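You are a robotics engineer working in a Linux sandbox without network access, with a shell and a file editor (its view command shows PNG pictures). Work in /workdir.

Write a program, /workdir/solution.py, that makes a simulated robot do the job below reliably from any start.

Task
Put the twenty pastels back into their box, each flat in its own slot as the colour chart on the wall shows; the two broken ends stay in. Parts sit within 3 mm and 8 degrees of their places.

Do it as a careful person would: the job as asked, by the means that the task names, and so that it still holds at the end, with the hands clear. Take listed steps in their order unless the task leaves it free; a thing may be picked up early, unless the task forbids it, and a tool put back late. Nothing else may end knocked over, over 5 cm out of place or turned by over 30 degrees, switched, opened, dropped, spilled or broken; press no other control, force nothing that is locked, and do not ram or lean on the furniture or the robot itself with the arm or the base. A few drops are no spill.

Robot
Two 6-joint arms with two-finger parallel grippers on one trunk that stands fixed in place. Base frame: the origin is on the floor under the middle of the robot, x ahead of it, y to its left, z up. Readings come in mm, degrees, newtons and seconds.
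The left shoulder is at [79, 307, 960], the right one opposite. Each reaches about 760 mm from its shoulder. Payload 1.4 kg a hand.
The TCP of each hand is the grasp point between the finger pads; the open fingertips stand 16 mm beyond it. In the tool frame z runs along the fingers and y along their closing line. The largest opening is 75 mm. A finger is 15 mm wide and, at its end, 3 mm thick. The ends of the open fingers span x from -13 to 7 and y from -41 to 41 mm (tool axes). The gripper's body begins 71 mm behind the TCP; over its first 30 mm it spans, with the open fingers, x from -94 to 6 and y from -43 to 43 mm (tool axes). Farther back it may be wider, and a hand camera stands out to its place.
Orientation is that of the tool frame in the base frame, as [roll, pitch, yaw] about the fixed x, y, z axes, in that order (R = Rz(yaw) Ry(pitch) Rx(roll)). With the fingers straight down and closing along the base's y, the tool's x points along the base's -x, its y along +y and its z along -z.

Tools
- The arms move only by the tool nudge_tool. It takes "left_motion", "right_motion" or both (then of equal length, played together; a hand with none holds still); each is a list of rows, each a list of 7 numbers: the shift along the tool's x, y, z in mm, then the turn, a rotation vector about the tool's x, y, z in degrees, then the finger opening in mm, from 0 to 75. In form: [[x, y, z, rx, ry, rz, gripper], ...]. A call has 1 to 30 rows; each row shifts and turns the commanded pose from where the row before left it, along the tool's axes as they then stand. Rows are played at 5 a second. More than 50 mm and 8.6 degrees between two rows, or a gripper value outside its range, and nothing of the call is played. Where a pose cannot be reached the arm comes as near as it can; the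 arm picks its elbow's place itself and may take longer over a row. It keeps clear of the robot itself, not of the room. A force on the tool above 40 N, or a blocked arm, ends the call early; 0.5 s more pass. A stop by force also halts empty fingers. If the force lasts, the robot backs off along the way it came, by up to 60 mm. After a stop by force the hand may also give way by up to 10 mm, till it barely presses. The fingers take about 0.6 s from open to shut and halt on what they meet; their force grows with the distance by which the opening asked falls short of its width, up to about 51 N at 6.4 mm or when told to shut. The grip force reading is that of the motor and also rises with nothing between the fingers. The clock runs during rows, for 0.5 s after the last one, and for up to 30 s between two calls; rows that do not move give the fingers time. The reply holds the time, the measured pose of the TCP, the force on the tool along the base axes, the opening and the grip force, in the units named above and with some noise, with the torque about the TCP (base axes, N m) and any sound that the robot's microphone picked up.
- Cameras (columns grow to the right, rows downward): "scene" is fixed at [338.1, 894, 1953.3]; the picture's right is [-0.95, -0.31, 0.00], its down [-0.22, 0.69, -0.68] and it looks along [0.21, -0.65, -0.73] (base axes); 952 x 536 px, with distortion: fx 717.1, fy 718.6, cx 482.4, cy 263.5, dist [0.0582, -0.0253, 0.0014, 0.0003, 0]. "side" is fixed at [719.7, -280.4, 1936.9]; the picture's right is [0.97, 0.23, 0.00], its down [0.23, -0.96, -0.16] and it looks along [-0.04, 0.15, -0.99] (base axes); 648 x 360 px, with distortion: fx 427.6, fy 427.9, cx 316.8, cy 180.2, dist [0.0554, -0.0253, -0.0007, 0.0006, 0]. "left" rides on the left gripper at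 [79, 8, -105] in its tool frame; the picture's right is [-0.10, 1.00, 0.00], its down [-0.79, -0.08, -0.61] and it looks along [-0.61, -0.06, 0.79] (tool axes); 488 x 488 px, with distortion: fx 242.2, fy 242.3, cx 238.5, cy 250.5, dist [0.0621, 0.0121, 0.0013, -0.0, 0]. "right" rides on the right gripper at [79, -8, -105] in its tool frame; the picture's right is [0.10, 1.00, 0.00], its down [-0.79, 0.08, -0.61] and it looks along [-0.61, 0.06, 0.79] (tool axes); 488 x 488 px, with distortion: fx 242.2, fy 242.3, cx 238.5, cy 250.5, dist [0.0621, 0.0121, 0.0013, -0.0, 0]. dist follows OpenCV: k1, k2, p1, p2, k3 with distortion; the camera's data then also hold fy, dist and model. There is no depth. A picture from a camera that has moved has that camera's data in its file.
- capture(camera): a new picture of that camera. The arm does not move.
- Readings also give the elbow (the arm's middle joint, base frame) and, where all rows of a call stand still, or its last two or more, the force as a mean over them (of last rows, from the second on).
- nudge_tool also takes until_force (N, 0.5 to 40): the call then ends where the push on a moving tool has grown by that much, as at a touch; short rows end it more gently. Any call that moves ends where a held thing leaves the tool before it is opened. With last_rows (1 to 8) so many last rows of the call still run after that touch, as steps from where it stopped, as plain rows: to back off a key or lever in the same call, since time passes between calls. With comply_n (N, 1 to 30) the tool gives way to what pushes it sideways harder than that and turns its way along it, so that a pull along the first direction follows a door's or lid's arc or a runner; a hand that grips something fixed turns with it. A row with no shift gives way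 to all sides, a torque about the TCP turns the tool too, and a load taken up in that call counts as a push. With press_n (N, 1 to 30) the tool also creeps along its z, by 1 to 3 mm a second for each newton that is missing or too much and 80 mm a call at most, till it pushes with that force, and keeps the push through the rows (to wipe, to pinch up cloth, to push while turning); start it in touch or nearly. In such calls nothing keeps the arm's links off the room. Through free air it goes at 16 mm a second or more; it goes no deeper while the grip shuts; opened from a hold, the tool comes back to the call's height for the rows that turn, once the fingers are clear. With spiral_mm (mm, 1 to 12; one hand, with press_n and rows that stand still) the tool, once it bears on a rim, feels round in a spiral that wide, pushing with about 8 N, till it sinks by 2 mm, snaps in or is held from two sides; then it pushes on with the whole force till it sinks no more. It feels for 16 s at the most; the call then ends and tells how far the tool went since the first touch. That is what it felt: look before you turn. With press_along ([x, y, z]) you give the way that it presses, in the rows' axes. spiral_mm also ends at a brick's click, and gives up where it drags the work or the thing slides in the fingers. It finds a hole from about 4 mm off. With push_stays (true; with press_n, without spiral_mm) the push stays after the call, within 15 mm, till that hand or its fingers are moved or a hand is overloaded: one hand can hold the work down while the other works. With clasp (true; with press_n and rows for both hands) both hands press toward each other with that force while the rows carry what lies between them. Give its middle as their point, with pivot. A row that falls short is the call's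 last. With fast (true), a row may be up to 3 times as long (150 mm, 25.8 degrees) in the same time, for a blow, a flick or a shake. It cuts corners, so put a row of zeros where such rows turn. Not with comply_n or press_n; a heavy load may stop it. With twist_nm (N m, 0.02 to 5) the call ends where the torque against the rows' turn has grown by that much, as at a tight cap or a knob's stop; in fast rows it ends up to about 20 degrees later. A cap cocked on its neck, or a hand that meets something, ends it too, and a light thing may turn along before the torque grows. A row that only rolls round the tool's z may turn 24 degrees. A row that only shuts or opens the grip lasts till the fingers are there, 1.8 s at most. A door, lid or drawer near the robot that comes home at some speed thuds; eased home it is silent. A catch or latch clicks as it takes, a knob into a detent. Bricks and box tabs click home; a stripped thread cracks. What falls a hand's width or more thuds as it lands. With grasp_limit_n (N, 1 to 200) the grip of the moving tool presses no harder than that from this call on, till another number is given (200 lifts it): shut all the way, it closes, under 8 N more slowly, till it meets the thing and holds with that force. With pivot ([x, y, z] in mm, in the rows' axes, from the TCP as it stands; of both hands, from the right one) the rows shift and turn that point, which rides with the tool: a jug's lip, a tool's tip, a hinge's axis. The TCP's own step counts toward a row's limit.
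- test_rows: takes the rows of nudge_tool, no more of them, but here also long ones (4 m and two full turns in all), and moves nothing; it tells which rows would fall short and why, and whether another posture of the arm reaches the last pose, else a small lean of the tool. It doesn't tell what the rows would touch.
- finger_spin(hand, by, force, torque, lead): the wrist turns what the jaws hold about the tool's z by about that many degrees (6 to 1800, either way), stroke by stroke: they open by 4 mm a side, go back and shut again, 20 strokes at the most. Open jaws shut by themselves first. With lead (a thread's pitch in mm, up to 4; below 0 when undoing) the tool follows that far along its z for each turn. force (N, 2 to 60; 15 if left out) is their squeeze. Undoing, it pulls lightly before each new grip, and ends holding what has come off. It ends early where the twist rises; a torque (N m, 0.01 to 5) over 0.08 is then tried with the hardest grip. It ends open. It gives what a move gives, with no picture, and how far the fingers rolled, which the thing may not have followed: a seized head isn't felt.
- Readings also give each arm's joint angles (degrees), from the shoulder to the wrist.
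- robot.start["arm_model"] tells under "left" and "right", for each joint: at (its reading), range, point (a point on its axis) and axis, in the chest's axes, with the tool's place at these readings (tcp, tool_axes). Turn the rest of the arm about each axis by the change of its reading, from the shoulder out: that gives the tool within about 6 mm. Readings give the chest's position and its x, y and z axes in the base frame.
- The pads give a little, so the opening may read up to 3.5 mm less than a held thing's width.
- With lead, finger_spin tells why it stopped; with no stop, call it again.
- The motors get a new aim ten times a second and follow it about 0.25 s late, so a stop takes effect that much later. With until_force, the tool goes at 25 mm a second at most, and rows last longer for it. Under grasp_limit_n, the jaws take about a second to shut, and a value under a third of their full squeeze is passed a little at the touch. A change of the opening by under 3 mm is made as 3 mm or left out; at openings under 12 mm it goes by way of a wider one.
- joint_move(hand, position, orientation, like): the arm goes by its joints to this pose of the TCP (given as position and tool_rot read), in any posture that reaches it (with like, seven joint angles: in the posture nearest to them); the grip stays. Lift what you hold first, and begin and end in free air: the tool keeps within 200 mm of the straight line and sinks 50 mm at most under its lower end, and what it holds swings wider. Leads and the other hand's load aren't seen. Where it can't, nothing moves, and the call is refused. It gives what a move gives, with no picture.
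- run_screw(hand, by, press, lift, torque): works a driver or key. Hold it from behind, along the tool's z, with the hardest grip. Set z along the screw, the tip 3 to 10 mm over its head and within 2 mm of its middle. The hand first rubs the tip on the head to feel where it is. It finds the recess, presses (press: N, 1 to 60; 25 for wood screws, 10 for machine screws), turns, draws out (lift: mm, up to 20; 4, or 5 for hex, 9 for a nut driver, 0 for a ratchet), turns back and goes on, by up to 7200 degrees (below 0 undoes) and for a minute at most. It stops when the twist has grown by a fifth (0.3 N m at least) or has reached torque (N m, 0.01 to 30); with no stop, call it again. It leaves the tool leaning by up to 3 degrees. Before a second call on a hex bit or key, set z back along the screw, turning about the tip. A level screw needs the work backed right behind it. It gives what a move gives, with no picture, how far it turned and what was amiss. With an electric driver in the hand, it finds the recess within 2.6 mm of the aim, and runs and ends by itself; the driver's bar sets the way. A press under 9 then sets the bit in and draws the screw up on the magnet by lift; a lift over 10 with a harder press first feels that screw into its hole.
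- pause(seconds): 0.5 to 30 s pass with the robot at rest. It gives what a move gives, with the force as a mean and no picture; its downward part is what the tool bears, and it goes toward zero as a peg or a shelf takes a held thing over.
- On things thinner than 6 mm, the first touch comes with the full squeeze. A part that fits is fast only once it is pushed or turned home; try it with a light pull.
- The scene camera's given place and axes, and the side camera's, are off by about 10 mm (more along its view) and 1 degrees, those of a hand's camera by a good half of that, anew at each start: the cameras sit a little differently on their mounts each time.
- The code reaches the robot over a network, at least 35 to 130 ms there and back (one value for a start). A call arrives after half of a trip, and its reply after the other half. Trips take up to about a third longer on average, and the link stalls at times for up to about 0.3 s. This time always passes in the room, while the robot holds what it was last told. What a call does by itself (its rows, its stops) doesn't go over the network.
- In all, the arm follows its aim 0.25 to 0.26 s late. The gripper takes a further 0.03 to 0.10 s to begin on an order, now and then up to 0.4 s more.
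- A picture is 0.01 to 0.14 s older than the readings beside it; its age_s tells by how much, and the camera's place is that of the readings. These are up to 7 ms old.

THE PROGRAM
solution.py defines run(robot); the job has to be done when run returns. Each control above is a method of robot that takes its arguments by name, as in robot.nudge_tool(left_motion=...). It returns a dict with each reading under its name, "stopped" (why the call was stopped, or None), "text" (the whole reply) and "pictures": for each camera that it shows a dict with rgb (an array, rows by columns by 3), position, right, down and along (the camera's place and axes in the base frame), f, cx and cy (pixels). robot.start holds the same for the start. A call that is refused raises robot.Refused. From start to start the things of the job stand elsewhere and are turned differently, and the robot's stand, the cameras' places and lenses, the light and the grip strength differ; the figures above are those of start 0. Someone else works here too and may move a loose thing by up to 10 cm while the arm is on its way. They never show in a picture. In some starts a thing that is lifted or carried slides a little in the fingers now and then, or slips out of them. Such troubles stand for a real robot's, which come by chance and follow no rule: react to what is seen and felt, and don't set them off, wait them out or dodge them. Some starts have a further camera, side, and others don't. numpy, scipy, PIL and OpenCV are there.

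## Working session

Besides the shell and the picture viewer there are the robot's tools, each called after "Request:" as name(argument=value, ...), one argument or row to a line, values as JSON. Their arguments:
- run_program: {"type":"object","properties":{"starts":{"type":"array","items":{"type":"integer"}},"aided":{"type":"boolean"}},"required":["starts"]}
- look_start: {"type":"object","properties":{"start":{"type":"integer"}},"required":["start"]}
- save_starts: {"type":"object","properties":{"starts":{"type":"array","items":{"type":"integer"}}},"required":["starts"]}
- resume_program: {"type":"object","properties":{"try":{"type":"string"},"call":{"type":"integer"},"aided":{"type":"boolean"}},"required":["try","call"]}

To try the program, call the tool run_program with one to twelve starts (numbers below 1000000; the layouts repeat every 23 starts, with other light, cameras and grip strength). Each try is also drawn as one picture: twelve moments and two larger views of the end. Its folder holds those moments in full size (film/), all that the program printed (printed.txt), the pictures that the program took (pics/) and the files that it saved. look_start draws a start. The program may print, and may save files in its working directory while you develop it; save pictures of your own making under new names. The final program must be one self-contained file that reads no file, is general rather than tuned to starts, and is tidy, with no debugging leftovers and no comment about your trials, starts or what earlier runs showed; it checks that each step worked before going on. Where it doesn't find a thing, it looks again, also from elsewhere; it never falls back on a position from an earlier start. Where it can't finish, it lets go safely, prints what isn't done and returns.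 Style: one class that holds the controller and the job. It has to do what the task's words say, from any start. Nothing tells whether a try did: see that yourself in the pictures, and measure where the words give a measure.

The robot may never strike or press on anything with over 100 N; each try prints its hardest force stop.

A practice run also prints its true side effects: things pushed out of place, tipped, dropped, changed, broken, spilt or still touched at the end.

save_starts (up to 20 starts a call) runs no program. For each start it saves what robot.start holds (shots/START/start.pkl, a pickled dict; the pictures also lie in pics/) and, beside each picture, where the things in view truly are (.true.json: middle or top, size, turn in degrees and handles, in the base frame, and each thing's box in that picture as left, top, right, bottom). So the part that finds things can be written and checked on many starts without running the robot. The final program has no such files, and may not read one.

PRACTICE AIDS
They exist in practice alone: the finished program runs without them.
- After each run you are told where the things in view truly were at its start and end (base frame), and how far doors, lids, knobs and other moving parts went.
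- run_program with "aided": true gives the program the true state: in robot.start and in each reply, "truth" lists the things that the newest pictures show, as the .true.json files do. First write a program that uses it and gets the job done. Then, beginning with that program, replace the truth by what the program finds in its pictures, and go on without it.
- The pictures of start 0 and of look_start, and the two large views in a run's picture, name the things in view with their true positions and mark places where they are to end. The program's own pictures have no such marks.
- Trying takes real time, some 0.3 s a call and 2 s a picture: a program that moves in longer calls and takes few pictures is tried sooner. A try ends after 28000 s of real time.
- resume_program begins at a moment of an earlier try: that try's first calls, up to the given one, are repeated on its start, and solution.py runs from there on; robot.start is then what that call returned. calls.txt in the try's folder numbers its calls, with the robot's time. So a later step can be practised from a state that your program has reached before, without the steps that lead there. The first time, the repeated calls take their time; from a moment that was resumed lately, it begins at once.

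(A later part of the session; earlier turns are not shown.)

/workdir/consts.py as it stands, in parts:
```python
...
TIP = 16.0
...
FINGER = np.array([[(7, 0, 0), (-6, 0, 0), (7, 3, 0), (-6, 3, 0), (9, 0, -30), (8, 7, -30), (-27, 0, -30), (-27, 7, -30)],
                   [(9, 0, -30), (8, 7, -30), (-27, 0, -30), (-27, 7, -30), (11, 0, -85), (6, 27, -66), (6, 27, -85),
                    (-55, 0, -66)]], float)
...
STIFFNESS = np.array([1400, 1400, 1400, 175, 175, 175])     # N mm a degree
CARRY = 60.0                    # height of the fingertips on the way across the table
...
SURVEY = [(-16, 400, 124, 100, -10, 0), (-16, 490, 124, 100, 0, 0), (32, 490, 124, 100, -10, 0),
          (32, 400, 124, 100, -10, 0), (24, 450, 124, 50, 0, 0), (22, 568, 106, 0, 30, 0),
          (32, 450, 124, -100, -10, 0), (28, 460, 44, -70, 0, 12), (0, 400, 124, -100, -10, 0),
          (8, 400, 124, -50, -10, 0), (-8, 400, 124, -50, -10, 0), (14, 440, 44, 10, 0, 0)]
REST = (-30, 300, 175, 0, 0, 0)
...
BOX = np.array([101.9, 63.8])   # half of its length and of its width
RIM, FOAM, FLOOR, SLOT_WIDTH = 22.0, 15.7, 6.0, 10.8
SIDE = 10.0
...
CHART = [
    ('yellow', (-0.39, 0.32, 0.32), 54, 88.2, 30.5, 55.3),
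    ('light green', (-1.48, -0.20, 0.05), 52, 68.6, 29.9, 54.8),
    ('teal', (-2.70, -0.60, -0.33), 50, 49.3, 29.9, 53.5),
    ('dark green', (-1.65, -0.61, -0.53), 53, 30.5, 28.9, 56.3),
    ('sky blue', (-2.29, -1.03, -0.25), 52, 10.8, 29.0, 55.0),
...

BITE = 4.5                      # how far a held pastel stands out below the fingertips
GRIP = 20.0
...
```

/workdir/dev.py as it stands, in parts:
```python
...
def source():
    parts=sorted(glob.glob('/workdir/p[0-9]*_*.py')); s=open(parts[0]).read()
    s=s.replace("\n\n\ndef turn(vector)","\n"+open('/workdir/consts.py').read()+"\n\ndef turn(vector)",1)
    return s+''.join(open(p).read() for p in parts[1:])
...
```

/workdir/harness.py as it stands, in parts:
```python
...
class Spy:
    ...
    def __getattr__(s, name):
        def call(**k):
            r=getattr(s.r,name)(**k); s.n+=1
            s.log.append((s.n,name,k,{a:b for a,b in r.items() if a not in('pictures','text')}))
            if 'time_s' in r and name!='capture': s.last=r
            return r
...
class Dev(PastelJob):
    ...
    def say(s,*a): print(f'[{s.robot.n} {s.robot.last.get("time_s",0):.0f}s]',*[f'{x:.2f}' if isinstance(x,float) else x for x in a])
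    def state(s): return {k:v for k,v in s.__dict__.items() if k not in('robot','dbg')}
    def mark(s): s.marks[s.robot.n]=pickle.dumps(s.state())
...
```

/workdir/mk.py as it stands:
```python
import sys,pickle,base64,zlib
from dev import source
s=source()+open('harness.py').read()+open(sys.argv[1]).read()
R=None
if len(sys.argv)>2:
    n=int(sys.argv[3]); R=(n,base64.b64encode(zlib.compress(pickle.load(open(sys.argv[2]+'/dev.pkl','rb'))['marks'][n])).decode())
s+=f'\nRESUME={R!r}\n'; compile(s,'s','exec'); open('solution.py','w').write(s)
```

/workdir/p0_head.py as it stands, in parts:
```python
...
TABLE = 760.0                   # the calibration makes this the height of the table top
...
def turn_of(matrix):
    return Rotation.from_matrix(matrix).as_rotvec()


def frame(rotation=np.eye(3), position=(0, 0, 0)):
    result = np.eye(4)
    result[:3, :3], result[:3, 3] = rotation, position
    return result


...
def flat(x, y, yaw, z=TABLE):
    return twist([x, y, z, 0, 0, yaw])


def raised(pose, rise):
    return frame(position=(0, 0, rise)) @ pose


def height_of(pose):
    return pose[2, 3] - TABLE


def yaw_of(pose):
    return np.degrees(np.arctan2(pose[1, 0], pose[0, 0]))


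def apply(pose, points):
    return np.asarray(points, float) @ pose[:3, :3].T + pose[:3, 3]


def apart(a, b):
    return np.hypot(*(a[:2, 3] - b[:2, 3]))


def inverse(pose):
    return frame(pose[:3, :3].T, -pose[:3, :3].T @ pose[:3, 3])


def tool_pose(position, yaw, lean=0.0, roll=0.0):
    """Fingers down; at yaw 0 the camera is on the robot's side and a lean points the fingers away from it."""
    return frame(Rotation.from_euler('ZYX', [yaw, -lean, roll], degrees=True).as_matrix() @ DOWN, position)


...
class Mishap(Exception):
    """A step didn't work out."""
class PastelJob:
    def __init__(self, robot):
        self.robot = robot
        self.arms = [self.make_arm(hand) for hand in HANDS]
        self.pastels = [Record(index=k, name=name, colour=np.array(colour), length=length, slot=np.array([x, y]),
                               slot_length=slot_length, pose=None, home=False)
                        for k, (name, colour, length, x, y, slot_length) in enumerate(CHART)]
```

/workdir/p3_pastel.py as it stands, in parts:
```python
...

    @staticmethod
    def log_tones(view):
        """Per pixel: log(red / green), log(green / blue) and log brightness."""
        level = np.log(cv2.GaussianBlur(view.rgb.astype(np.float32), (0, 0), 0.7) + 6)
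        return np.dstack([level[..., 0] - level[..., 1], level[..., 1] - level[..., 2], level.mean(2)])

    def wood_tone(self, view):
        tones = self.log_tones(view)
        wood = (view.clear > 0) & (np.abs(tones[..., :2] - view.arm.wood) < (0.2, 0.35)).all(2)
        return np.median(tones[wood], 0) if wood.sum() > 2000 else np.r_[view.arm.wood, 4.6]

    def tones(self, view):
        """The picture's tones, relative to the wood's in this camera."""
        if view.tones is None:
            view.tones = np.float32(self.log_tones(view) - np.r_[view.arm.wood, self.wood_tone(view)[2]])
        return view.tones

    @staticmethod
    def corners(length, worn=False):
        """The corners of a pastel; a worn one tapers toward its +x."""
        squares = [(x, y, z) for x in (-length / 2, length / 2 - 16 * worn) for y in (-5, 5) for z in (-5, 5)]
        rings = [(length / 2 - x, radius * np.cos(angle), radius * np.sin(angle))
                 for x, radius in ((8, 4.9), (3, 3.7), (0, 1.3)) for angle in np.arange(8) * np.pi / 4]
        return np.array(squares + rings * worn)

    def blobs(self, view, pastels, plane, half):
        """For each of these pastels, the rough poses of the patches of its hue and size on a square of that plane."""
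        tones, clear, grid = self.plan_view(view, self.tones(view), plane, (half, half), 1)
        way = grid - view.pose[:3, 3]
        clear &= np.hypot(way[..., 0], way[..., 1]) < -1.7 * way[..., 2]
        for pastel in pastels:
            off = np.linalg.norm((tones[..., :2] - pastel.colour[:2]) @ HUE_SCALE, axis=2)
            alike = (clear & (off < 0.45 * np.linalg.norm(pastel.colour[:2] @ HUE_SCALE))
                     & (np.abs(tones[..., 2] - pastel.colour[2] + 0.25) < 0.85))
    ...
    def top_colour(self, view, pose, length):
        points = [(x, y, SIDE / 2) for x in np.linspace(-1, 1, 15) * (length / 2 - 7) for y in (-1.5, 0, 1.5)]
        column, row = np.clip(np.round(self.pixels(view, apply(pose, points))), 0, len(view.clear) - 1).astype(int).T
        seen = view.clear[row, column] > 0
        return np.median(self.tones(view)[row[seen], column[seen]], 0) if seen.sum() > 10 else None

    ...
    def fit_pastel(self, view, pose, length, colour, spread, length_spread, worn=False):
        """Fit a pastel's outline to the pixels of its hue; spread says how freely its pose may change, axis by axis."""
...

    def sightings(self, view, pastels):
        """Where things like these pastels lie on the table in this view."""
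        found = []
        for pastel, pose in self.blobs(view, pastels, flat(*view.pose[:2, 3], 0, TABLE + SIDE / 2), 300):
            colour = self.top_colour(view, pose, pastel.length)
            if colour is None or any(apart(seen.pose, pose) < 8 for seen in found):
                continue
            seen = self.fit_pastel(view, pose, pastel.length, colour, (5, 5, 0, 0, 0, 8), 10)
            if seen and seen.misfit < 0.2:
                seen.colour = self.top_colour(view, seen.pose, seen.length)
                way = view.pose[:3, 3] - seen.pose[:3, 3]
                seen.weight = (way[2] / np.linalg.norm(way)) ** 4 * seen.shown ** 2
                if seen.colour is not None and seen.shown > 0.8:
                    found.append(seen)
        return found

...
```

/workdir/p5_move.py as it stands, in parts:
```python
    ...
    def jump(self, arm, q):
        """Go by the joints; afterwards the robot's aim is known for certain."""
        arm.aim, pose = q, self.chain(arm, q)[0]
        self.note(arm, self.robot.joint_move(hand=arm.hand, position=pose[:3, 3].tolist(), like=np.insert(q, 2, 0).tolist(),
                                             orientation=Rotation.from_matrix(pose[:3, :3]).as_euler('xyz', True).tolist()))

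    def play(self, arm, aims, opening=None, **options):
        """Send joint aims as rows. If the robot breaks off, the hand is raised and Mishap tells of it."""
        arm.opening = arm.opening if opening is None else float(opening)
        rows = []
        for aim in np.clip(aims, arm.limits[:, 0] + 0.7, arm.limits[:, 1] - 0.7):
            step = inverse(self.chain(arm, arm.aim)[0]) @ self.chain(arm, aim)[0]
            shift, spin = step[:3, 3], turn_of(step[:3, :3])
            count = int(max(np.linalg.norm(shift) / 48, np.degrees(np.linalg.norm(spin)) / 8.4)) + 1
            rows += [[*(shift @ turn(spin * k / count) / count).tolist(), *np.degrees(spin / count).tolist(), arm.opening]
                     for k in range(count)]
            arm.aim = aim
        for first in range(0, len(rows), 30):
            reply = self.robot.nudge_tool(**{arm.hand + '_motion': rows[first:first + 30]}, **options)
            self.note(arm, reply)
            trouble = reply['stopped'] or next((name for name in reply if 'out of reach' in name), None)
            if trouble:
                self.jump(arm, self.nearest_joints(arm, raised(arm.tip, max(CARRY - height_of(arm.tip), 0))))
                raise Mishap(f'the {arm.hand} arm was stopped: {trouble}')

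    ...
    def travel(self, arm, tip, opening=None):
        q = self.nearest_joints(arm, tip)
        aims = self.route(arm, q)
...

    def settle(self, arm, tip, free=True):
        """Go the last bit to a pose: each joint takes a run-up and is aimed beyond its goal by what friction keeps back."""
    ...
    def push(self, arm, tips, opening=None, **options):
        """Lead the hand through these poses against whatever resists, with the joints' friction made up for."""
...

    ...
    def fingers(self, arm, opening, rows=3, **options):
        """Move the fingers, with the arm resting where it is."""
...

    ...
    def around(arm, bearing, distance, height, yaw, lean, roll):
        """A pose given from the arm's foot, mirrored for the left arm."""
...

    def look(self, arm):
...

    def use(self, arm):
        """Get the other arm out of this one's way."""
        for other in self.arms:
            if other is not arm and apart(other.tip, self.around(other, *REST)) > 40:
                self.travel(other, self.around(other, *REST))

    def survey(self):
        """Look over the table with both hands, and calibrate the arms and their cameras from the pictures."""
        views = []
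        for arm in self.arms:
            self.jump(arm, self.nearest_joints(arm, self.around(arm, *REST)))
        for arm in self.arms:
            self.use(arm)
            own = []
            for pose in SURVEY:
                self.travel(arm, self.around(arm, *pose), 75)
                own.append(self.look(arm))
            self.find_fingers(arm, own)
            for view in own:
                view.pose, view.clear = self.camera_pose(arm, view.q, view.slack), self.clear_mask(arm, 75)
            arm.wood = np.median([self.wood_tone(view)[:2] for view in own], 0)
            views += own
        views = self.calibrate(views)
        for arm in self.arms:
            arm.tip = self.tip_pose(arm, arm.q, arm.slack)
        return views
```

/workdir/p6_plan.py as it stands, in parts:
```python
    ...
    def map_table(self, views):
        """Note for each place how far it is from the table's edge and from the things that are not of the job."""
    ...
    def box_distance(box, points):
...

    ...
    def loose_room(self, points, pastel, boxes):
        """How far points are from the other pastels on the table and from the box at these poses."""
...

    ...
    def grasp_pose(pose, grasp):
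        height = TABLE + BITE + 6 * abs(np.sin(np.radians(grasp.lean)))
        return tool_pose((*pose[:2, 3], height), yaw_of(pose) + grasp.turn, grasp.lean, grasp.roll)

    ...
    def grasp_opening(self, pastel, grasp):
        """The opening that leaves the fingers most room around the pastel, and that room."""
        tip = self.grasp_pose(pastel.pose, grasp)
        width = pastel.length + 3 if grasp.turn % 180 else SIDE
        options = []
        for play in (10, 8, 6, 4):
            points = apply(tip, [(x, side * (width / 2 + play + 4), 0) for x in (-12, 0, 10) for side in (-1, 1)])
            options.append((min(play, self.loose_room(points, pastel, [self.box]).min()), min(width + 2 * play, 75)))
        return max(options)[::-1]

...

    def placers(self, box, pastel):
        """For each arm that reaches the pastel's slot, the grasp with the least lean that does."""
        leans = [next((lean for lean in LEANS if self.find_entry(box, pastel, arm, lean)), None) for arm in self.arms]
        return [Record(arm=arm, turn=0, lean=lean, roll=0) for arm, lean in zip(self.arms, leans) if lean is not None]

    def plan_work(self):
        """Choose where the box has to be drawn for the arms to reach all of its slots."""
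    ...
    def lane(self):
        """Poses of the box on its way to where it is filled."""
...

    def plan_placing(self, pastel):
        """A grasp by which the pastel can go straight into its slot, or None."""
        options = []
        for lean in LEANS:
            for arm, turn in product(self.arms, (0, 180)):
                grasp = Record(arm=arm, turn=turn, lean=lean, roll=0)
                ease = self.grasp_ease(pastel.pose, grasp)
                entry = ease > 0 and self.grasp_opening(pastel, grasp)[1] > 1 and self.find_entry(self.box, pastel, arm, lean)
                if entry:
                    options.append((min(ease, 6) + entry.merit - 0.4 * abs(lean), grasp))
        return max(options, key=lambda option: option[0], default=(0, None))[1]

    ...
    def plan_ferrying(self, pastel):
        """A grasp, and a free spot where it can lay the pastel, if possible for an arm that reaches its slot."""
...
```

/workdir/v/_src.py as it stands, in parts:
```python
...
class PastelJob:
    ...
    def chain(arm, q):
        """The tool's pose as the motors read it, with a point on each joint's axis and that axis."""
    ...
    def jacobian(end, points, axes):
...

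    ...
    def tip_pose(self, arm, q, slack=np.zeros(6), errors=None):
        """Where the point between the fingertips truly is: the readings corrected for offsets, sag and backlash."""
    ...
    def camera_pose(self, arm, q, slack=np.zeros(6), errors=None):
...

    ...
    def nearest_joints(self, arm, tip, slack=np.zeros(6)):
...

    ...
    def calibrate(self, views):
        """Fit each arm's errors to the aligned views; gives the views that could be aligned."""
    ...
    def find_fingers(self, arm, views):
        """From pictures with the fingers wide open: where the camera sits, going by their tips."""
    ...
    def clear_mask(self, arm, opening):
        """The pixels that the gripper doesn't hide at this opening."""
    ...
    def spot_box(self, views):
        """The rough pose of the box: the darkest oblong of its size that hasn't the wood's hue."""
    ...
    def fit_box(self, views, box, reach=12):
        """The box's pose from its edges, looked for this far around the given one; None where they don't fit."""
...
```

```bash
cd /workdir && python3 - <<'E'
s=open('consts.py').read()
a=s.index("BITE = 4.5")
s=s[:a]+'''BITE = 4.3                      # how far a held pastel stands out below the fingertips
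GRIP = 20.0
LEANS = (0, 8, -8, 15, -15, 22, 28)
ROLL, DROP = 15.0, 4.5          # a pastel enters its slot rolled by this angle, and with one end this much lower
BACK = (2.5, 3.2)               # its lowest corner starts this far from the slot's side and end,
DIP = 2.0                       # and this deep
'''
open('consts.py','w').write(s)

s=open('p0_head.py').read()
a=s.index("        self.pastels = ")
s=s[:a]+'''        self.pastels = [Record(index=k, name=name, colour=np.array(colour), length=length, worn=name == 'black',
                               size=min(slot_length - 1.4, length + 5), slot=np.array([x, y]), slot_length=slot_length,
                               pose=None, last=None, home=False, tries=0)
                        for k, (name, colour, length, x, y, slot_length) in enumerate(CHART)]
        self.home = self.box = self.work = self.grid = self.room = None
        self.busy = self.arms[0]

'''
open('p0_head.py','w').write(s)

s=open('p5_move.py').read()
s=s.replace('''        for other in self.arms:
            if other is not arm and''','''        self.busy = arm
        for other in self.arms:
            if other is not arm and''')
a=s.index("    def survey(self):")
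s=s[:a]+'''    def sweep(self, arm):
        self.use(arm)
        views = []
        for pose in SURVEY:
            self.travel(arm, self.around(arm, *pose), 75)
            views.append(self.look(arm))
        return views

    def survey(self):
        """Look over the table with both hands, and calibrate the arms and their cameras from the pictures."""
        views = []
        for arm in self.arms:
            self.jump(arm, self.nearest_joints(arm, self.around(arm, *REST)))
        for arm in self.arms:
            own = self.sweep(arm)
            self.find_fingers(arm, own)
            for view in own:
                view.pose, view.clear = self.camera_pose(arm, view.q, view.slack), self.clear_mask(arm, 75)
            arm.wood = np.median([self.wood_tone(view)[:2] for view in own], 0)
            views += own
        views = self.calibrate(views)
        for arm in self.arms:
            arm.tip = self.tip_pose(arm, arm.q, arm.slack)
        return views

    def watch(self, place, yaw=0):
        """A picture of this place of the table from the nearer arm, with the hand turned by that angle."""
        arm = min(self.arms, key=lambda arm: np.hypot(*(place[:2] - arm.point[0, :2])))
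        x, y = place[:2] - arm.point[0, :2]
        bearing, distance = -arm.side * np.degrees(np.arctan2(y, x)), np.hypot(x, y)
        poses = [self.around(arm, bearing, max(distance - short, 300), 105, yaw, lean, 0)
                 for short in range(0, 600, 25) for lean in ((0, 10, 20, 30) if yaw == 0 else (0,))]
        self.use(arm)
        self.travel(arm, next((pose for pose in poses if self.ease(arm, pose) > 1), poses[-1]), 75)
        return self.look(arm)

'''
open('p5_move.py','w').write(s)

s=open('p3_pastel.py').read()
a=s.index("    def sightings(self, view, pastels):")
s=s[:a]+'''    def sightings(self, view, pastels, ground):
        """Where things like these pastels lie in this view, on the table or, higher up, on the box."""
        found = []
        for pastel, pose in self.blobs(view, pastels, flat(*view.pose[:2, 3], 0, TABLE + ground + SIDE / 2), 300):
            colour = self.top_colour(view, pose, pastel.length)
            on_box = self.box is not None and self.box_distance(self.box, pose[:3, 3]) < 0
            if colour is None or on_box != (ground > 0) or any(apart(seen.pose, pose) < 8 for seen in found):
                continue
            seen = self.fit_pastel(view, pose, pastel.length, colour, (5, 5, 0, 0, 0, 8), 10)
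            if seen and seen.misfit < (0.4 if on_box else 0.2):
                seen.colour = self.top_colour(view, seen.pose, seen.length)
                way = view.pose[:3, 3] - seen.pose[:3, 3]
                seen.weight = (way[2] / np.linalg.norm(way)) ** 4 * seen.shown ** 2
                if seen.colour is not None and seen.shown > 0.8:
                    found.append(seen)
        return found

    def identify(self, views, ground=0.0):
        """Find the loose pastels in the views and note their poses; one that isn't seen keeps the pose it has."""
        pastels = [pastel for pastel in self.pastels if not pastel.home]
        groups = []
        for seen in sorted((s for view in views for s in self.sightings(view, pastels, ground)), key=lambda s: -s.weight):
            group = next((g for g in groups if apart(g[0].pose, seen.pose) < 11), None)
            if group:
                group.append(seen)
            else:
                groups.append([seen])
        costs = np.full((len(pastels), len(groups) + len(pastels)), 5.0)
        for k, group in enumerate(groups):
            colour, length = np.median([s.colour for s in group[:5]], 0), np.median([s.length for s in group[:5]])
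            unlike = np.array([self.unlike(pastel, colour, length) - 1.5 * self.lies_at(pastel, group[0].pose)
                               for pastel in self.pastels])
            costs[:, k] = (3 * unlike - 2 * unlike.min() + 1 / len(group))[[pastel.index for pastel in pastels]]
        for i, k in zip(*linear_sum_assignment(costs)):
            if k < len(groups):
                pastels[i].pose = groups[k][0].pose

    def lies_at(self, pastel, pose):
        known = self.box @ flat(*pastel.slot, 90, 0) if pastel.home else pastel.pose
        return known is not None and apart(known, pose) < 9 and abs(known[:2, 0] @ pose[:2, 0]) > 0.97

    def find_near(self, view, pastel):
        """The pastel's pose as seen from close by around where it was; None if it isn't there."""
        poses = [pose for _, pose in self.blobs(view, [pastel], flat(*pastel.pose[:2, 3], 0, pastel.pose[2, 3]), 70)]
        for pose in sorted(poses, key=lambda pose: apart(pose, pastel.pose)) + [pastel.pose]:
            colour = self.top_colour(view, pose, pastel.length)
            seen = colour is not None and self.fit_pastel(view, pose, pastel.length, colour, (5, 5, 0, 0, 0, 8), 3)
            if (not seen or seen.misfit > 0.2 or self.unlike(pastel, colour, seen.length) > 4
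                    or any(self.lies_at(other, seen.pose) for other in self.pastels if other is not pastel)):
                continue
            if pastel.worn:
                fits = [self.fit_pastel(view, seen.pose @ flat(0, 0, yaw, 0) @ flat(2, 0, 0, 0), pastel.size - 1, colour,
                                        (5, 5, 0, 0, 0, 8), 0.3, True) for yaw in (0, 180)]
                seen = min(filter(None, fits), key=lambda found: found.misfit, default=seen)
            return seen.pose @ flat(0, 0, 180 * (seen.pose[:2, 0] @ pastel.pose[:2, 0] < 0), 0)
        return None

'''
open('p3_pastel.py','w').write(s)

s=open('p6_plan.py').read()
s=s.replace("        height = TABLE + BITE + 6 * abs(np.sin(np.radians(grasp.lean)))","        height = pose[2, 3] - SIDE / 2 + BITE + 6 * abs(np.sin(np.radians(grasp.lean)))")
s=s.replace('''        options = []
        for play in (10, 8, 6, 4):''','''        if height_of(pastel.pose) > SIDE:
            return width + 16, -5.0 * bool(grasp.turn % 180)
        options = []
        for play in (10, 8, 6, 4):''')
a=s.index("    @staticmethod\n    def slot_pose"); b=s.index("    def placers")
s=s[:a]+'''    @staticmethod
    def make_entry(pastel, yaw, across):
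        """A pose in which the pastel can enter its slot: tilted, with its lowest corner in a corner of the slot."""
        corner = np.array([across, np.sign(pastel.slot[1])])
        pitch, back = np.degrees(DROP / pastel.size), BACK
        if pastel.worn:
            pitch, back = 0, (BACK[0], (pastel.slot_length - pastel.size) / 2)
        point = np.r_[pastel.slot + corner * (SLOT_WIDTH, pastel.slot_length) / 2, FOAM]
        rotation = Rotation.from_euler('YX', corner * (ROLL, -pitch), degrees=True).as_matrix()
        return Record(corner=corner, point=point, back=np.array(back),
                      pose=frame(rotation, point) @ flat(*(-corner * (SIDE, pastel.size) / 2), yaw, SIDE / 2))

    @staticmethod
    def entry_pose(box, entry, rise):
        return box @ frame(position=(*(-entry.corner * entry.back), rise)) @ entry.pose

    def find_entry(self, box, pastel, arm, lean):
        """How this arm can best bring the pastel into its slot, holding it with that lean; None if it can't."""
        centre = flat(0, 0, 0, TABLE + SIDE / 2)
        hold = inverse(self.grasp_pose(centre, Record(turn=0, lean=lean, roll=0))) @ centre
        drift = apply(inverse(self.work), box[:3, 3])[0]
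        options = []
        for yaw, across in product((90, -90), (1, -1)):
            entry, ease = self.make_entry(pastel, yaw, across), 80 - across * pastel.slot[0]
            for rise in (20, -8):
                if ease > 0:
                    ease = min(ease, self.ease(arm, self.entry_pose(box, entry, rise) @ inverse(hold)))
            if ease > 0:
                entry.merit = min(ease, 8) - 0.2 * across * drift
                options.append(entry)
        return max(options, key=lambda entry: entry.merit, default=None)

'''+s[b:]
s=s.replace('''        options = []
        for lean in LEANS:
            for arm, turn in product(self.arms, (0, 180)):''','''        options = []
        for lean in LEANS if height_of(pastel.pose) < SIDE else ():
            for arm, turn in product(self.arms, (0, 180)):''')
s=s.replace("options.append((min(ease, 6) + entry.merit - 0.4 * abs(lean), grasp))","options.append((min(ease, 6) + entry.merit - 0.4 * abs(lean) + (arm is self.busy), grasp))")
open('p6_plan.py','w').write(s)
E
cat > p7_act.py <<'E'
    # ------------------------------------------------------------------ handling the pastels

    def pick(self, pastel, grasp):
        arm, expected = grasp.arm, pastel.pose
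        on_table = height_of(expected) < SIDE
        self.use(arm)
        self.travel(arm, raised(self.grasp_pose(expected, grasp), 30), self.grasp_opening(pastel, grasp)[0])
        seen = self.find_near(self.look(arm), pastel)
        pastel.last = expected[:3, 3]
        if on_table or seen is not None:
            pastel.pose = seen
        if pastel.pose is None or apart(pastel.pose, expected) > 12 or pastel.pose[:2, 0] @ expected[:2, 0] < 0.97:
            raise Mishap(f'the {pastel.name} pastel is not where it was')
        goal = self.grasp_pose(pastel.pose, grasp)
        for attempt in range(5):
            if attempt:
                self.rise(arm, height_of(goal) + 24)
            self.settle(arm, goal, on_table)
            miss = arm.tip[:3, 3] - goal[:3, 3]
            self.say('settle', miss, arm.lag)
            if abs(miss[2]) < 1.2 + 0.3 * attempt and np.hypot(*miss[:2]) < 4 + attempt:
                break
        self.fingers(arm, 0, 7, grasp_limit_n=GRIP)
        origin, pastel.pose = pastel.pose, None
        level = inverse(self.grasp_pose(origin, Record(turn=grasp.turn, lean=grasp.lean, roll=0))) @ origin
        middle = apply(inverse(arm.tip), origin[:3, 3]) * (1, 0, 1)
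        arm.held = Record(pastel=pastel, grasp=grasp, origin=origin, pose=frame(level[:3, :3], middle))
        self.say('grip', arm.width, 'hold', middle)
        self.rise(arm, height_of(goal) + 36)
        self.check_hold(arm)

    def check_hold(self, arm):
        pastel = arm.held.pastel
        if abs(arm.width + 1 - (pastel.size if arm.held.grasp.turn % 180 else SIDE)) > 3:
            raise Mishap(f'the {pastel.name} pastel is not properly in the fingers')

    def lay(self, arm, pose):
        pastel, tip = arm.held.pastel, pose @ inverse(arm.held.pose)
        self.travel(arm, raised(tip, 25))
        self.settle(arm, raised(tip, -1), False)
        laid = arm.tip @ arm.held.pose
        self.say('lay', height_of(laid) - 5)
        self.fingers(arm, min(arm.width + 16, 75))
        arm.held, pastel.pose = None, flat(*laid[:2, 3], yaw_of(laid), TABLE + SIDE / 2)
        self.rise(arm, 40)

    def ferry(self, pastel):
        """Move a pastel to a spot that is out of the box's way, and from where it can be put in."""
        grasp, spot = self.plan_ferrying(pastel)
        self.say('FERRY', pastel.name, grasp.arm.hand, grasp.turn, grasp.lean, grasp.roll, pastel.pose[:3, 3], spot[:2, 3])
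        self.pick(pastel, grasp)
        grasp.arm.held.origin = spot
        self.lay(grasp.arm, spot)

    def dip(self, arm, entry, hold):
        """Hang the pastel's lowest corner into the slot; gives its gaps to the side and to the end, and its depth."""
        self.settle(arm, self.entry_pose(self.box, entry, -DIP) @ inverse(hold), False)
        off = apply(inverse(self.box) @ arm.tip @ hold @ inverse(entry.pose), entry.point) - entry.point
        return -off[:2] * entry.corner, -off[2]

    def seat(self, arm, entry, gaps, nudge):
        """Close these gaps with the wrist alone, then press the pastel down with a wiggle; nudge is the side force."""
        end, points, axes = self.chain(arm, arm.q)
        slope = self.jacobian(end @ frame(position=(0, 0, TIP)), points, axes)
        toward = self.box[:2, :2] * entry.corner
        slide, twirl = (np.r_[0, 0, 0, np.linalg.solve(slope[np.ix_([0, 1, 5], [3, 4, 5])], motion)]
                        for motion in ((*(toward @ gaps), 0), (0, 0, np.radians(200))))
        sink = np.r_[np.linalg.solve(slope[:3, :3], (0, 0, -1)), 0, 0, 0]
        sideways = np.degrees(toward @ nudge @ slope[:2]) / STIFFNESS * (0, 0, 0, 1, 1, 0)
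        sideways += arm.lag * np.clip((slide + sideways) / 0.3, -1, 1) * (0, 0, 0, 1, 1, 0)
        downward = np.degrees(-3 * slope[2]) / STIFFNESS + 6 * sink
        free = arm.lag * np.sign(sink) * (0, 1, 1, 0, 0, 0)
        self.play(arm, [arm.q + sideways + part * slide for part in (0, 0.25, 0.5, 0.75, 1, 1)])
        self.rep(arm, entry, 'slide')
        self.play(arm, [arm.q + free + min(k / 7, 1) * downward + side * sideways + wiggle * twirl
                        + np.sign(wiggle * twirl) * arm.lag * (0, 0, 0, 0, 0, 1)
                        for k, (side, wiggle) in enumerate(WIGGLE)])
        self.rep(arm, entry, 'press')

    def pat(self, arm, pastel, tip):
        """Press on the middle of the slot with the shut fingertips; gives the height at which they come to rest."""
        self.rise(arm, FOAM + 18)
        arm.opening = 0.0
        self.settle(arm, frame(tip[:3, :3], apply(self.box, (*pastel.slot, FLOOR + SIDE - 5))), False)
        height = apply(arm.tip, np.vstack([FINGER[0, :4] * (1, side, 1) for side in (-1, 1)]))[:, 2].min() - TABLE
        self.rise(arm, 45)
        return height

    def insert(self, arm):
        """Put the held pastel into its slot."""
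        pastel, grasp = arm.held.pastel, arm.held.grasp
        hold = arm.held.pose @ flat(0, 0, grasp.turn, 0)
        entry = self.find_entry(self.box, pastel, arm, grasp.lean)
        self.say('INSERT', pastel.name, arm.hand, grasp.lean, entry.corner, entry.merit)
        self.travel(arm, self.entry_pose(self.box, entry, 20) @ inverse(hold))
        moved, presses = True, 0
        for attempt in range(9):
            if attempt:
                self.rise(arm, FOAM + 24)
            self.check_hold(arm)
            if moved:
                self.track_box(self.look(arm))
            gaps, depth = self.dip(arm, entry, hold)
            self.rep(arm, entry, 'dip')
            room = (SLOT_WIDTH - gaps[0]) * np.tan(np.radians(ROLL))
            moved = depth > room + 0.5 or gaps.min() < 0
            if moved or depth < 0.9 or (np.abs(gaps - entry.back) > (1.8, 1.2 if pastel.worn else 2.4)).any():
                continue
            if pastel.worn:
                self.seat(arm, entry, gaps - (-0.5, entry.back[1]), (0.5, 0))
            else:
                self.seat(arm, entry, gaps + 0.5, (0.5, 0.5))
            middle = apply(inverse(self.box) @ arm.tip, hold[:3, 3])
            moved, presses = True, presses + 1
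            if middle[2] < FOAM + 1.2:
                break
            if presses == 3:
                raise Mishap(f'the {pastel.name} pastel does not go into its slot')
        else:
            raise Mishap(f'the {pastel.name} pastel cannot be brought to its slot')
        self.box = self.box @ flat(*(middle[:2] - pastel.slot), 0, 0)
        tip = arm.tip
        self.fingers(arm, 15)
        arm.held, pastel.last = None, apply(self.box, (*pastel.slot, 0))
        height = self.pat(arm, pastel, tip)
        self.say('PAT', pastel.name, height, 'middle', middle[2], 'attempt', attempt, 'presses', presses)
        pastel.home = abs(height - FLOOR - SIDE) < 2.5
        if not pastel.home:
            if height > FLOOR + SIDE:
                pastel.pose = self.box @ flat(*pastel.slot, 90, height - SIDE / 2)
            raise Mishap(f'the {pastel.name} pastel does not lie flat in its slot')

    def search(self, pastel):
        """Look for a pastel around where it last was, on the box, and then all over the table."""
        views = []
        places = [self.box[:3, 3]] if pastel.last is None else [pastel.last, self.box[:3, 3]]
        for yaw, place in product((0, 70, -70), places):
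            views.append(self.watch(place, yaw))
            for ground in (0, FOAM):
                self.identify(views, ground)
                if pastel.pose is not None:
                    return
        for arm in self.arms:
            self.identify(self.sweep(arm))
            if pastel.pose is not None:
                return
        raise Mishap(f'the {pastel.name} pastel is nowhere to be seen')

    # ------------------------------------------------------------------ handling the box

    def track_box(self, view):
        """Bring the box's pose up to date from a close picture."""
        box = self.fit_box([view], self.box, 6)
        if box is None:
            self.box_lost = True
            raise Mishap('the box is not where it was')
        self.say('box', apply(inverse(self.box), box[:3, 3])[:2], yaw_of(box) - yaw_of(self.box), self.dbg.agree.mean(), 'drift', apply(inverse(self.work), box[:3, 3])[:2], yaw_of(box) - yaw_of(self.work))
        self.box = box

    def find_box(self):
        views = []
        for yaw in (0, 60, -60):
            views.append(self.watch(self.box[:3, 3], yaw))
            box = self.fit_box(views, self.box)
            box = self.fit_box(views, self.spot_box(views)) if box is None else box
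            if box is not None:
                self.box, self.box_lost = box, False
                return
        raise Mishap('the box is nowhere to be seen')

    def stroke(self, start, goal, along, height, least_lean):
        """The arm, and its poses from first to last, for leading the box by both fingertips at this place of it."""
        def tip(box, lean):
            return box @ tool_pose((along, 0, height + 6 * np.sin(np.radians(lean))), 0, lean)

        options = []
        for arm in self.arms:
            leans = [next((lean for lean in range(least_lean, 47, 2) if self.ease(arm, tip(box, lean)) > 0), None)
                     for box in (start, goal)]
            if None not in leans:
                options.append((sum(leans) - 0.01 * arm.side * start[1, 3], arm, leans))
        if not options:
            raise Mishap('the box is out of reach')
        _, arm, leans = min(options, key=lambda option: option[0])
        change = inverse(start) @ goal
        return arm, [tip(start @ frame(turn(part * turn_of(change[:3, :3])), part * change[:3, 3]), np.interp(part, (0, 1), leans))
                     for part in np.linspace(0, 1, int(apart(start, goal) / 11) + 2)]

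    def pull_box(self):
        """Draw the box near, with a fingertip in each slot of its front row."""
        arm, tips = self.stroke(self.box, self.work @ flat(-8, 0, 0, 0), self.pastels[9].slot[0] + 5, FOAM - 5, 30)
        self.use(arm)
        self.travel(arm, raised(tips[0], 30), 64)
        self.settle(arm, raised(tips[0], -5), False)
        self.push(arm, [raised(tip, -7) for tip in tips + tips[-1:]])
        self.say('pulled', arm.hand, arm.tip[:3, 3] - tips[-1][:3, 3])
        self.fingers(arm, 64, 1)
        self.rise(arm, CARRY)
        self.box = self.work
        self.find_box()

    def push_box(self):
        """Slide the box back to where it stood, with both fingertips on its front wall."""
        arm, tips = self.stroke(self.box @ flat(-12, 0, 0, 0), self.home, -BOX[0] - 5, 8, 14)
        self.use(arm)
        self.travel(arm, raised(tips[0], 30), 70)
        self.settle(arm, tips[0])
        self.push(arm, tips + tips[-1:])
        self.say('pushed', arm.hand, arm.tip[:3, 3] - tips[-1][:3, 3])
        self.push(arm, [tips[-1] @ frame(position=(0, 0, -back)) for back in (10, 25)])
        self.rise(arm, CARRY)
        self.box = self.home
        self.find_box()

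E
cat > p8_job.py <<'E'
    # ------------------------------------------------------------------ the job

    def attempt(self, step, *arguments):
        """Do a step; after a mishap, get the hands empty and the box's pose right again."""
        try:
            step(*arguments)
        except (Mishap, self.robot.Refused) as mishap:
            self.say('MISHAP', str(mishap))
            for arm in self.arms:
                self.empty(arm)
            if self.box_lost:
                self.find_box()

    def empty(self, arm):
        """Lay down what the hand still holds, or note where it was lost."""
        for _ in range(3):
            if arm.held is None:
                return
            if arm.width < 4:
                arm.held.pastel.last = arm.lost
                break
            try:
                self.lay(arm, arm.held.origin)
            except (Mishap, self.robot.Refused):
                continue
        arm.held = None
        self.fingers(arm, 40)

    def take_stock(self):
        views = self.survey()
        self.identify(views)
        rough = self.spot_box(views)
        self.box = self.fit_box(views, rough)
        if self.box is None:
            self.box = rough
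            self.find_box()
        self.home = self.box
        self.map_table(views)
        self.plan_work()
        self.say('missing', [p.name for p in self.pastels if p.pose is None], self.home[:2, 3], self.work[:2, 3])

    def in_lane(self, pastel):
        return pastel.pose is None or min(self.box_distance(box, apply(pastel.pose, self.corners(pastel.size))).min()
                                          for box in self.lane()) < 14

    def clear(self, pastel):
        pastel.tries += 1
        if pastel.pose is None:
            self.search(pastel)
        if self.in_lane(pastel):
            self.ferry(pastel)

    def fetch_box(self):
        """Clear the way, and draw the box to where the hands reach all of its slots."""
        for _ in range(4):
            while blocking := [pastel for pastel in self.pastels if pastel.tries < 4 and self.in_lane(pastel)]:
                self.attempt(self.clear, min(blocking, key=lambda pastel: (pastel.tries, self.crowding(pastel))))
            self.identify([self.watch((self.box[:3, 3] + self.work[:3, 3]) / 2)])
            self.find_box()
            if not any(pastel.tries < 4 and self.in_lane(pastel) for pastel in self.pastels):
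                self.mark()
                self.attempt(self.pull_box)
            self.say('box off', apply(inverse(self.work), self.box[:3, 3]), yaw_of(self.box) - yaw_of(self.work))
            if apart(self.box, self.work) < 25:
                return

    def crowding(self, pastel):
        """How awkward it is to take this pastel next: for its neighbours, or for a change of hands."""
        if pastel.pose is None:
            return 0
        room = self.loose_room(apply(pastel.pose, [(0, -15, 0), (0, 15, 0)]), pastel, [self.box]).min()
        return max(8 - room, 0) - 0.004 * self.busy.side * pastel.pose[1, 3]

    def advance(self, loose):
        """Put the handiest of these pastels into its slot, or at least bring it nearer to that."""
        drift = apply(inverse(self.work), self.box[:3, 3])[1]
        loose.sort(key=lambda pastel: 5 * pastel.tries + self.crowding(pastel) + 0.15 * drift * np.sign(pastel.slot[1])
                   - 99 * (pastel.pose is None or height_of(pastel.pose) > SIDE))
        pastel = loose[0]
        pastel.tries += 1
        if pastel.pose is None:
            self.search(pastel)
        grasp = self.plan_placing(pastel)
        if grasp is None:
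            self.ferry(pastel)
        else:
            self.pick(pastel, grasp)
            self.insert(grasp.arm)

    def fill_box(self):
        for pastel in self.pastels:
            pastel.tries = 0
        while loose := [pastel for pastel in self.pastels if not pastel.home and pastel.tries < 7]:
            self.mark()
            self.attempt(self.advance, loose)

    def return_box(self):
        for _ in range(4):
            self.find_box()
            self.say('box from home', apply(inverse(self.home), self.box[:3, 3]), yaw_of(self.box) - yaw_of(self.home))
            if apart(self.box, self.home) < 25:
                return
            self.mark()
            self.attempt(self.push_box)

    def withdraw(self):
        for arm in self.arms:
            self.empty(arm)
            self.travel(arm, self.around(arm, *REST), 75)

    def run(self):
        for step in (self.take_stock, self.fetch_box, self.fill_box, self.return_box, self.withdraw):
            if self.home is not None or step in (self.take_stock, self.withdraw):
                try:
                    step()
                except (Mishap, self.robot.Refused) as mishap:
                    print('Broke off a step:', mishap)
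        left = [pastel.name for pastel in self.pastels if not pastel.home]
        print('Not in their slots: ' + ', '.join(left) if left else 'All twenty pastels are in their slots.')
        if self.home is not None and apart(self.box, self.home) > 40:
            print('The box is not back in its place.')
E
python3 - <<'E'
s=open('/workdir/consts.py').read()
s+='''# While it is pressed down, row by row: the share of the side force, and the hand's yaw.
WIGGLE = [(1, 0), (1, 0.7), (1, 1.5), (1, 1.5), (0.7, 0), (0.7, -1.5), (0.7, -1.5), (0, 0), (0, 1), (0.8, 1), (0.8, 0),
          (0, -0.7), (-0.3, -0.7), (0, 0), (0, 0)]
'''
open('/workdir/consts.py','w').write(s)
s=open('/workdir/p0_head.py').read()
s=s.replace("        self.busy = self.arms[0]\n","        self.busy, self.box_lost = self.arms[0], False\n")
open('/workdir/p0_head.py','w').write(s)
s=open('/workdir/p5_move.py').read()
s=s.replace('''            if trouble:
''','''            if trouble:
                arm.lost = arm.tip[:3, 3]
''')
open('/workdir/p5_move.py','w').write(s)
s=open('/workdir/p7_act.py').read()
s=s.replace('''> 3:
            raise Mishap(f'the {pastel.name} pastel is not properly''','''> 3:
            arm.lost = arm.tip[:3, 3]
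            raise Mishap(f'the {pastel.name} pastel is not properly''')
open('/workdir/p7_act.py','w').write(s)
s=open('/workdir/harness.py').read()
s=s.replace("    def state(s):","""    def rep(s,arm,entry,what):
        hold=arm.held.pose@flat(0,0,arm.held.grasp.turn,0); P=inverse(s.box)@arm.tip@hold; off=apply(P@inverse(entry.pose),entry.point)-entry.point
        s.say('  ',what,'gaps',-off[:2]*entry.corner,'depth',-off[2],'mid',P[2,3],'rot',np.degrees(turn_of(P[:3,:3]@entry.pose[:3,:3].T)),'e',arm.aim-arm.q)
    def state(s):""")
s=s.replace("{a:b for a,b in r.items() if a not in('pictures','text')}","{a:b for a,b in r.items() if a not in('pictures','text') and (a!='truth' or name=='capture')}")
open('/workdir/harness.py','w').write(s)
E
cat > x4.py <<'E'

def experiment(j): j.run()
E
cat > x5.py <<'E'

def experiment(j):
    for p,q in zip(j.pastels,PastelJob.fresh()): p.__dict__.update({**q.__dict__,'pose':p.pose,'home':p.home})
    j.busy,j.box_lost=j.arms[0],False
    for a in j.arms: j.jump(a,a.q)
    j.fill_box(); j.return_box(); j.withdraw()
PastelJob.fresh=staticmethod(lambda:[Record(index=k, name=name, colour=np.array(colour), length=length, worn=name == 'black',size=min(slot_length - 1.4, length + 5), slot=np.array([x, y]), slot_length=slot_length,pose=None, last=None, home=False, tries=0) for k, (name, colour, length, x, y, slot_length) in enumerate(CHART)])
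E
python3 mk.py x5.py runs/009_start109 144
```

```text
(no output)
```

Request:
resume_program(
  try="009_start109",
  call=144,
  aided=true,
)

```text
start 109: the program ran to its end; ended at 296 s after 2 calls; force stops 0; side effects: pastel box was pushed out of place; picture: runs/013_start109/film.png
truly, at the start (base frame, mm): black pastel middle [475.0, 64.0, 765.0], turned 114.0 degrees; dark grey pastel middle [384.0, 128.0, 765.0], turned 55.0 degrees; umber pastel middle [397.0, 53.0, 765.0], turned 69.0 degrees; navy blue pastel middle [490.0, -64.0, 765.0], turned 89.0 degrees; royal blue pastel middle [449.0, -76.0, 765.0], turned -103.0 degrees; sky blue pastel middle [494.0, 336.0, 765.0], turned 166.0 degrees; dark green pastel middle [357.0, 273.0, 765.0], turned -112.0 degrees; teal pastel middle [451.0, -164.0, 765.0], turned -54.0 degrees; light green pastel middle [350.0, -259.0, 765.0], turned -31.0 degrees; yellow pastel middle [408.0, 340.0, 765.0], turned 120.0 degrees; dark brown pastel middle [434.0, 127.0, 765.0], turned -87.0 degrees; sienna pastel middle [477.0, -282.0, 765.0], turned -97.0 degrees; violet pastel middle [298.0, 13.0, 765.0], turned -29.0 degrees; magenta pastel middle [299.0, 227.0, 765.0], turned -39.0 degrees; red pastel middle [385.0, -179.0, 765.0], turned 155.0 degrees; dark orange pastel middle [322.0, 358.0, 765.0], turned -158.0 degrees
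truly, at the end (base frame, mm): black pastel middle [449.0, 388.0, 765.0], turned 178.0 degrees; dark grey pastel middle [466.0, 260.0, 765.0], turned 0.0 degrees; umber pastel middle [447.0, 212.0, 765.0], turned -1.0 degrees; navy blue pastel middle [490.0, -64.0, 765.0], turned 89.0 degrees; royal blue pastel middle [449.0, -76.0, 765.0], turned -103.0 degrees; sky blue pastel middle [494.0, 336.0, 765.0], turned 166.0 degrees; dark green pastel middle [357.0, 273.0, 765.0], turned -112.0 degrees; teal pastel middle [451.0, -164.0, 765.0], turned -54.0 degrees; light green pastel middle [350.0, -259.0, 765.0], turned -31.0 degrees; yellow pastel middle [408.0, 340.0, 765.0], turned 120.0 degrees; dark brown pastel middle [430.0, 150.0, 765.0], turned -33.0 degrees; sienna pastel middle [477.0, -282.0, 765.0], turned -97.0 degrees; violet pastel middle [365.0, 133.0, 765.0], turned -1.0 degrees; magenta pastel middle [299.0, 227.0, 765.0], turned -39.0 degrees; red pastel middle [385.0, -179.0, 765.0], turned 155.0 degrees; dark orange pastel middle [322.0, 358.0, 765.0], turned -158.0 degrees
Traceback (most recent call last):
  File "solution.py", line 1354, in run
    experiment(j)
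    ~~~~~~~~~~^^^
  File "solution.py", line 1362, in experiment
    j.fill_box(); j.return_box(); j.withdraw()
    ~~~~~~~~~~^^
  File "solution.py", line 1296, in fill_box
    self.attempt(self.advance, loose)
    ~~~~~~~~~~~~^^^^^^^^^^^^^^^^^^^^^
  File "solution.py", line 1207, in attempt
    step(*arguments)
    ~~~~^^^^^^^^^^^^
  File "solution.py", line 1288, in advance
    self.pick(pastel, grasp)
    ~~~~~~~~~^^^^^^^^^^^^^^^
  File "solution.py", line 993, in pick
    self.travel(arm, raised(self.grasp_pose(expected, grasp), 30), self.grasp_opening(pastel, grasp)[0])
    ~~~~~~~~~~~^^^^^^^^^^^^^^^^^^^^^^^^^^^^^^^^^^^^^^^^^^^^^^^^^^^^^^^^^^^^^^^^^^^^^^^^^^^^^^^^^^^^^^^^^
  File "solution.py", line 738, in travel
    self.play(arm, aims[:-1] + [q + arm.lag * np.sign(q - ([arm.aim] + aims)[-2])] * 3, opening)
                                    ^^^^^^^
AttributeError: 'types.SimpleNamespace' object has no attribute 'lag'
```

```bash
cd /workdir && sed -i 's/for a in j.arms: j.jump(a,a.q)/for a in j.arms: a.lag=LAG; j.jump(a,a.q)/' x5.py && python3 mk.py x5.py runs/009_start109 144
```

```text
(no output)
```

Request:
resume_program(
  try="009_start109",
  call=144,
  aided=true,
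)

```text
start 109: the program ran to its end; ended at 1217 s after 482 calls; force stops 0; side effects: pastel box was pushed out of place; foam rib is still touched; foam rib is still touched; picture: runs/014_start109/film.png
truly, at the start (base frame, mm): black pastel middle [475.0, 64.0, 765.0], turned 114.0 degrees; dark grey pastel middle [384.0, 128.0, 765.0], turned 55.0 degrees; umber pastel middle [397.0, 53.0, 765.0], turned 69.0 degrees; navy blue pastel middle [490.0, -64.0, 765.0], turned 89.0 degrees; royal blue pastel middle [449.0, -76.0, 765.0], turned -103.0 degrees; sky blue pastel middle [494.0, 336.0, 765.0], turned 166.0 degrees; dark green pastel middle [357.0, 273.0, 765.0], turned -112.0 degrees; teal pastel middle [451.0, -164.0, 765.0], turned -54.0 degrees; light green pastel middle [350.0, -259.0, 765.0], turned -31.0 degrees; yellow pastel middle [408.0, 340.0, 765.0], turned 120.0 degrees; dark brown pastel middle [434.0, 127.0, 765.0], turned -87.0 degrees; sienna pastel middle [477.0, -282.0, 765.0], turned -97.0 degrees; violet pastel middle [298.0, 13.0, 765.0], turned -29.0 degrees; magenta pastel middle [299.0, 227.0, 765.0], turned -39.0 degrees; red pastel middle [385.0, -179.0, 765.0], turned 155.0 degrees; dark orange pastel middle [322.0, 358.0, 765.0], turned -158.0 degrees
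truly, at the end (base frame, mm): black pastel middle [413.0, 144.0, 855.0], turned 29.0 degrees; dark grey pastel middle [461.0, 261.0, 765.0], turned -8.0 degrees; umber pastel middle [440.0, 206.0, 771.0], turned 10.0 degrees; sky blue pastel middle [486.0, 340.0, 765.0], turned 165.0 degrees; dark green pastel middle [434.0, 232.0, 765.0], turned -121.0 degrees; teal pastel middle [451.0, -164.0, 765.0], turned -54.0 degrees; light green pastel middle [350.0, -259.0, 765.0], turned -31.0 degrees; yellow pastel middle [394.0, 334.0, 765.0], turned 108.0 degrees; dark brown pastel middle [430.0, 150.0, 765.0], turned -33.0 degrees; sienna pastel middle [477.0, -282.0, 765.0], turned -97.0 degrees; violet pastel middle [365.0, 133.0, 765.0], turned -1.0 degrees; magenta pastel middle [294.0, 229.0, 765.0], turned -40.0 degrees; red pastel middle [385.0, -179.0, 765.0], turned 155.0 degrees; dark orange pastel middle [318.0, 359.0, 765.0], turned -158.0 degrees; light orange pastel middle [312.0, -174.0, 765.0], turned -50.0 degrees; peach pastel middle [443.0, -230.0, 765.0], turned 30.0 degrees
41 0.47 0.61 0.80]
[564 1080s] grip 7.80 hold [2.92 -0.00 -9.20]
[567 1088s] lay 29.22
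[569 1090s] FERRY umber left 0 -14 -10 [553.35 -2.65 780.70] [448.00 284.00]
[572 1097s] settle [-11.07 2.85 0.31] [0.56 1.94 1.41 0.47 0.61 0.80]
[574 1101s] settle [-9.72 1.15 -0.09] [0.56 1.94 1.41 0.47 0.61 0.80]
[576 1104s] settle [-10.53 0.41 -0.30] [0.56 1.94 1.41 0.47 0.61 0.80]
[578 1108s] settle [-11.79 -0.23 -1.33] [0.56 1.94 1.41 0.47 0.61 0.80]
[580 1112s] settle [-8.44 1.81 -0.92] [0.56 1.94 1.41 0.47 0.61 0.80]
[581 1114s] grip 8.70 hold [2.55 -0.00 -4.86]
[584 1122s] lay 19.27
[586 1124s] FERRY dark grey left 180 14 0 [476.30 7.14 780.70] [448.00 396.00]
[589 1133s] settle [-11.50 3.74 -4.07] [0.56 1.94 1.41 0.47 0.61 0.80]
[591 1137s] settle [-6.25 2.65 -2.88] [0.56 1.94 1.41 0.47 0.61 0.80]
[593 1140s] settle [-4.55 2.24 -2.70] [0.56 1.94 1.41 0.47 0.61 0.80]
[595 1144s] settle [-6.36 3.34 -3.62] [0.56 1.94 1.41 0.47 0.61 0.80]
[597 1148s] settle [-3.70 2.13 -3.16] [0.56 1.94 1.41 0.47 0.61 0.80]
[598 1150s] grip 7.80 hold [-8.21 0.00 -11.51]
[601 1158s] lay 21.91
[605 1166s] MISHAP the royal blue pastel is not where it was
[611 1181s] settle [0.74 -0.90 -0.07] [0.35 1.15 1.04 1.04 0.69 0.59]
[612 1183s] grip 9.00 hold [0.38 0.00 1.30]
[613 1185s] INSERT royal blue right 22 [-1.00 1.00] 24.95
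[615 1188s] MISHAP the box is not where it was
[617 1194s] lay -0.83
Traceback (most recent call last):
  File "solution.py", line 1207, in attempt
    step(*arguments)
    ~~~~^^^^^^^^^^^^
  File "solution.py", line 1289, in advance
    self.insert(grasp.arm)
    ~~~~~~~~~~~^^^^^^^^^^^
  File "solution.py", line 1089, in insert
    self.track_box(self.look(arm))
    ~~~~~~~~~~~~~~^^^^^^^^^^^^^^^^
  File "solution.py", line 1143, in track_box
    raise Mishap('the box is not where it was')
<run_path>.Mishap: the box is not where it was

During handling of the above exception, another exception occurred:

Traceback (most recent call last):
  File "solution.py", line 1354, in run
    experiment(j)
    ~~~~~~~~~~^^^
  File "solution.py", line 1362, in experiment
    j.fill_box(); j.return_box(); j.withdraw()
    ~~~~~~~~~~^^
  File "solution.py", line 1296, in fill_box
    self.attempt(self.advance, loose)
    ~~~~~~~~~~~~^^^^^^^^^^^^^^^^^^^^^
  File "solution.py", line 1213, in attempt
    self.find_box()
    ~~~~~~~~~~~~~^^
  File "solution.py", line 1156, in find_box
    raise Mishap('the box is nowhere to be seen')
<run_path>.Mishap: the box is nowhere to be seen
```

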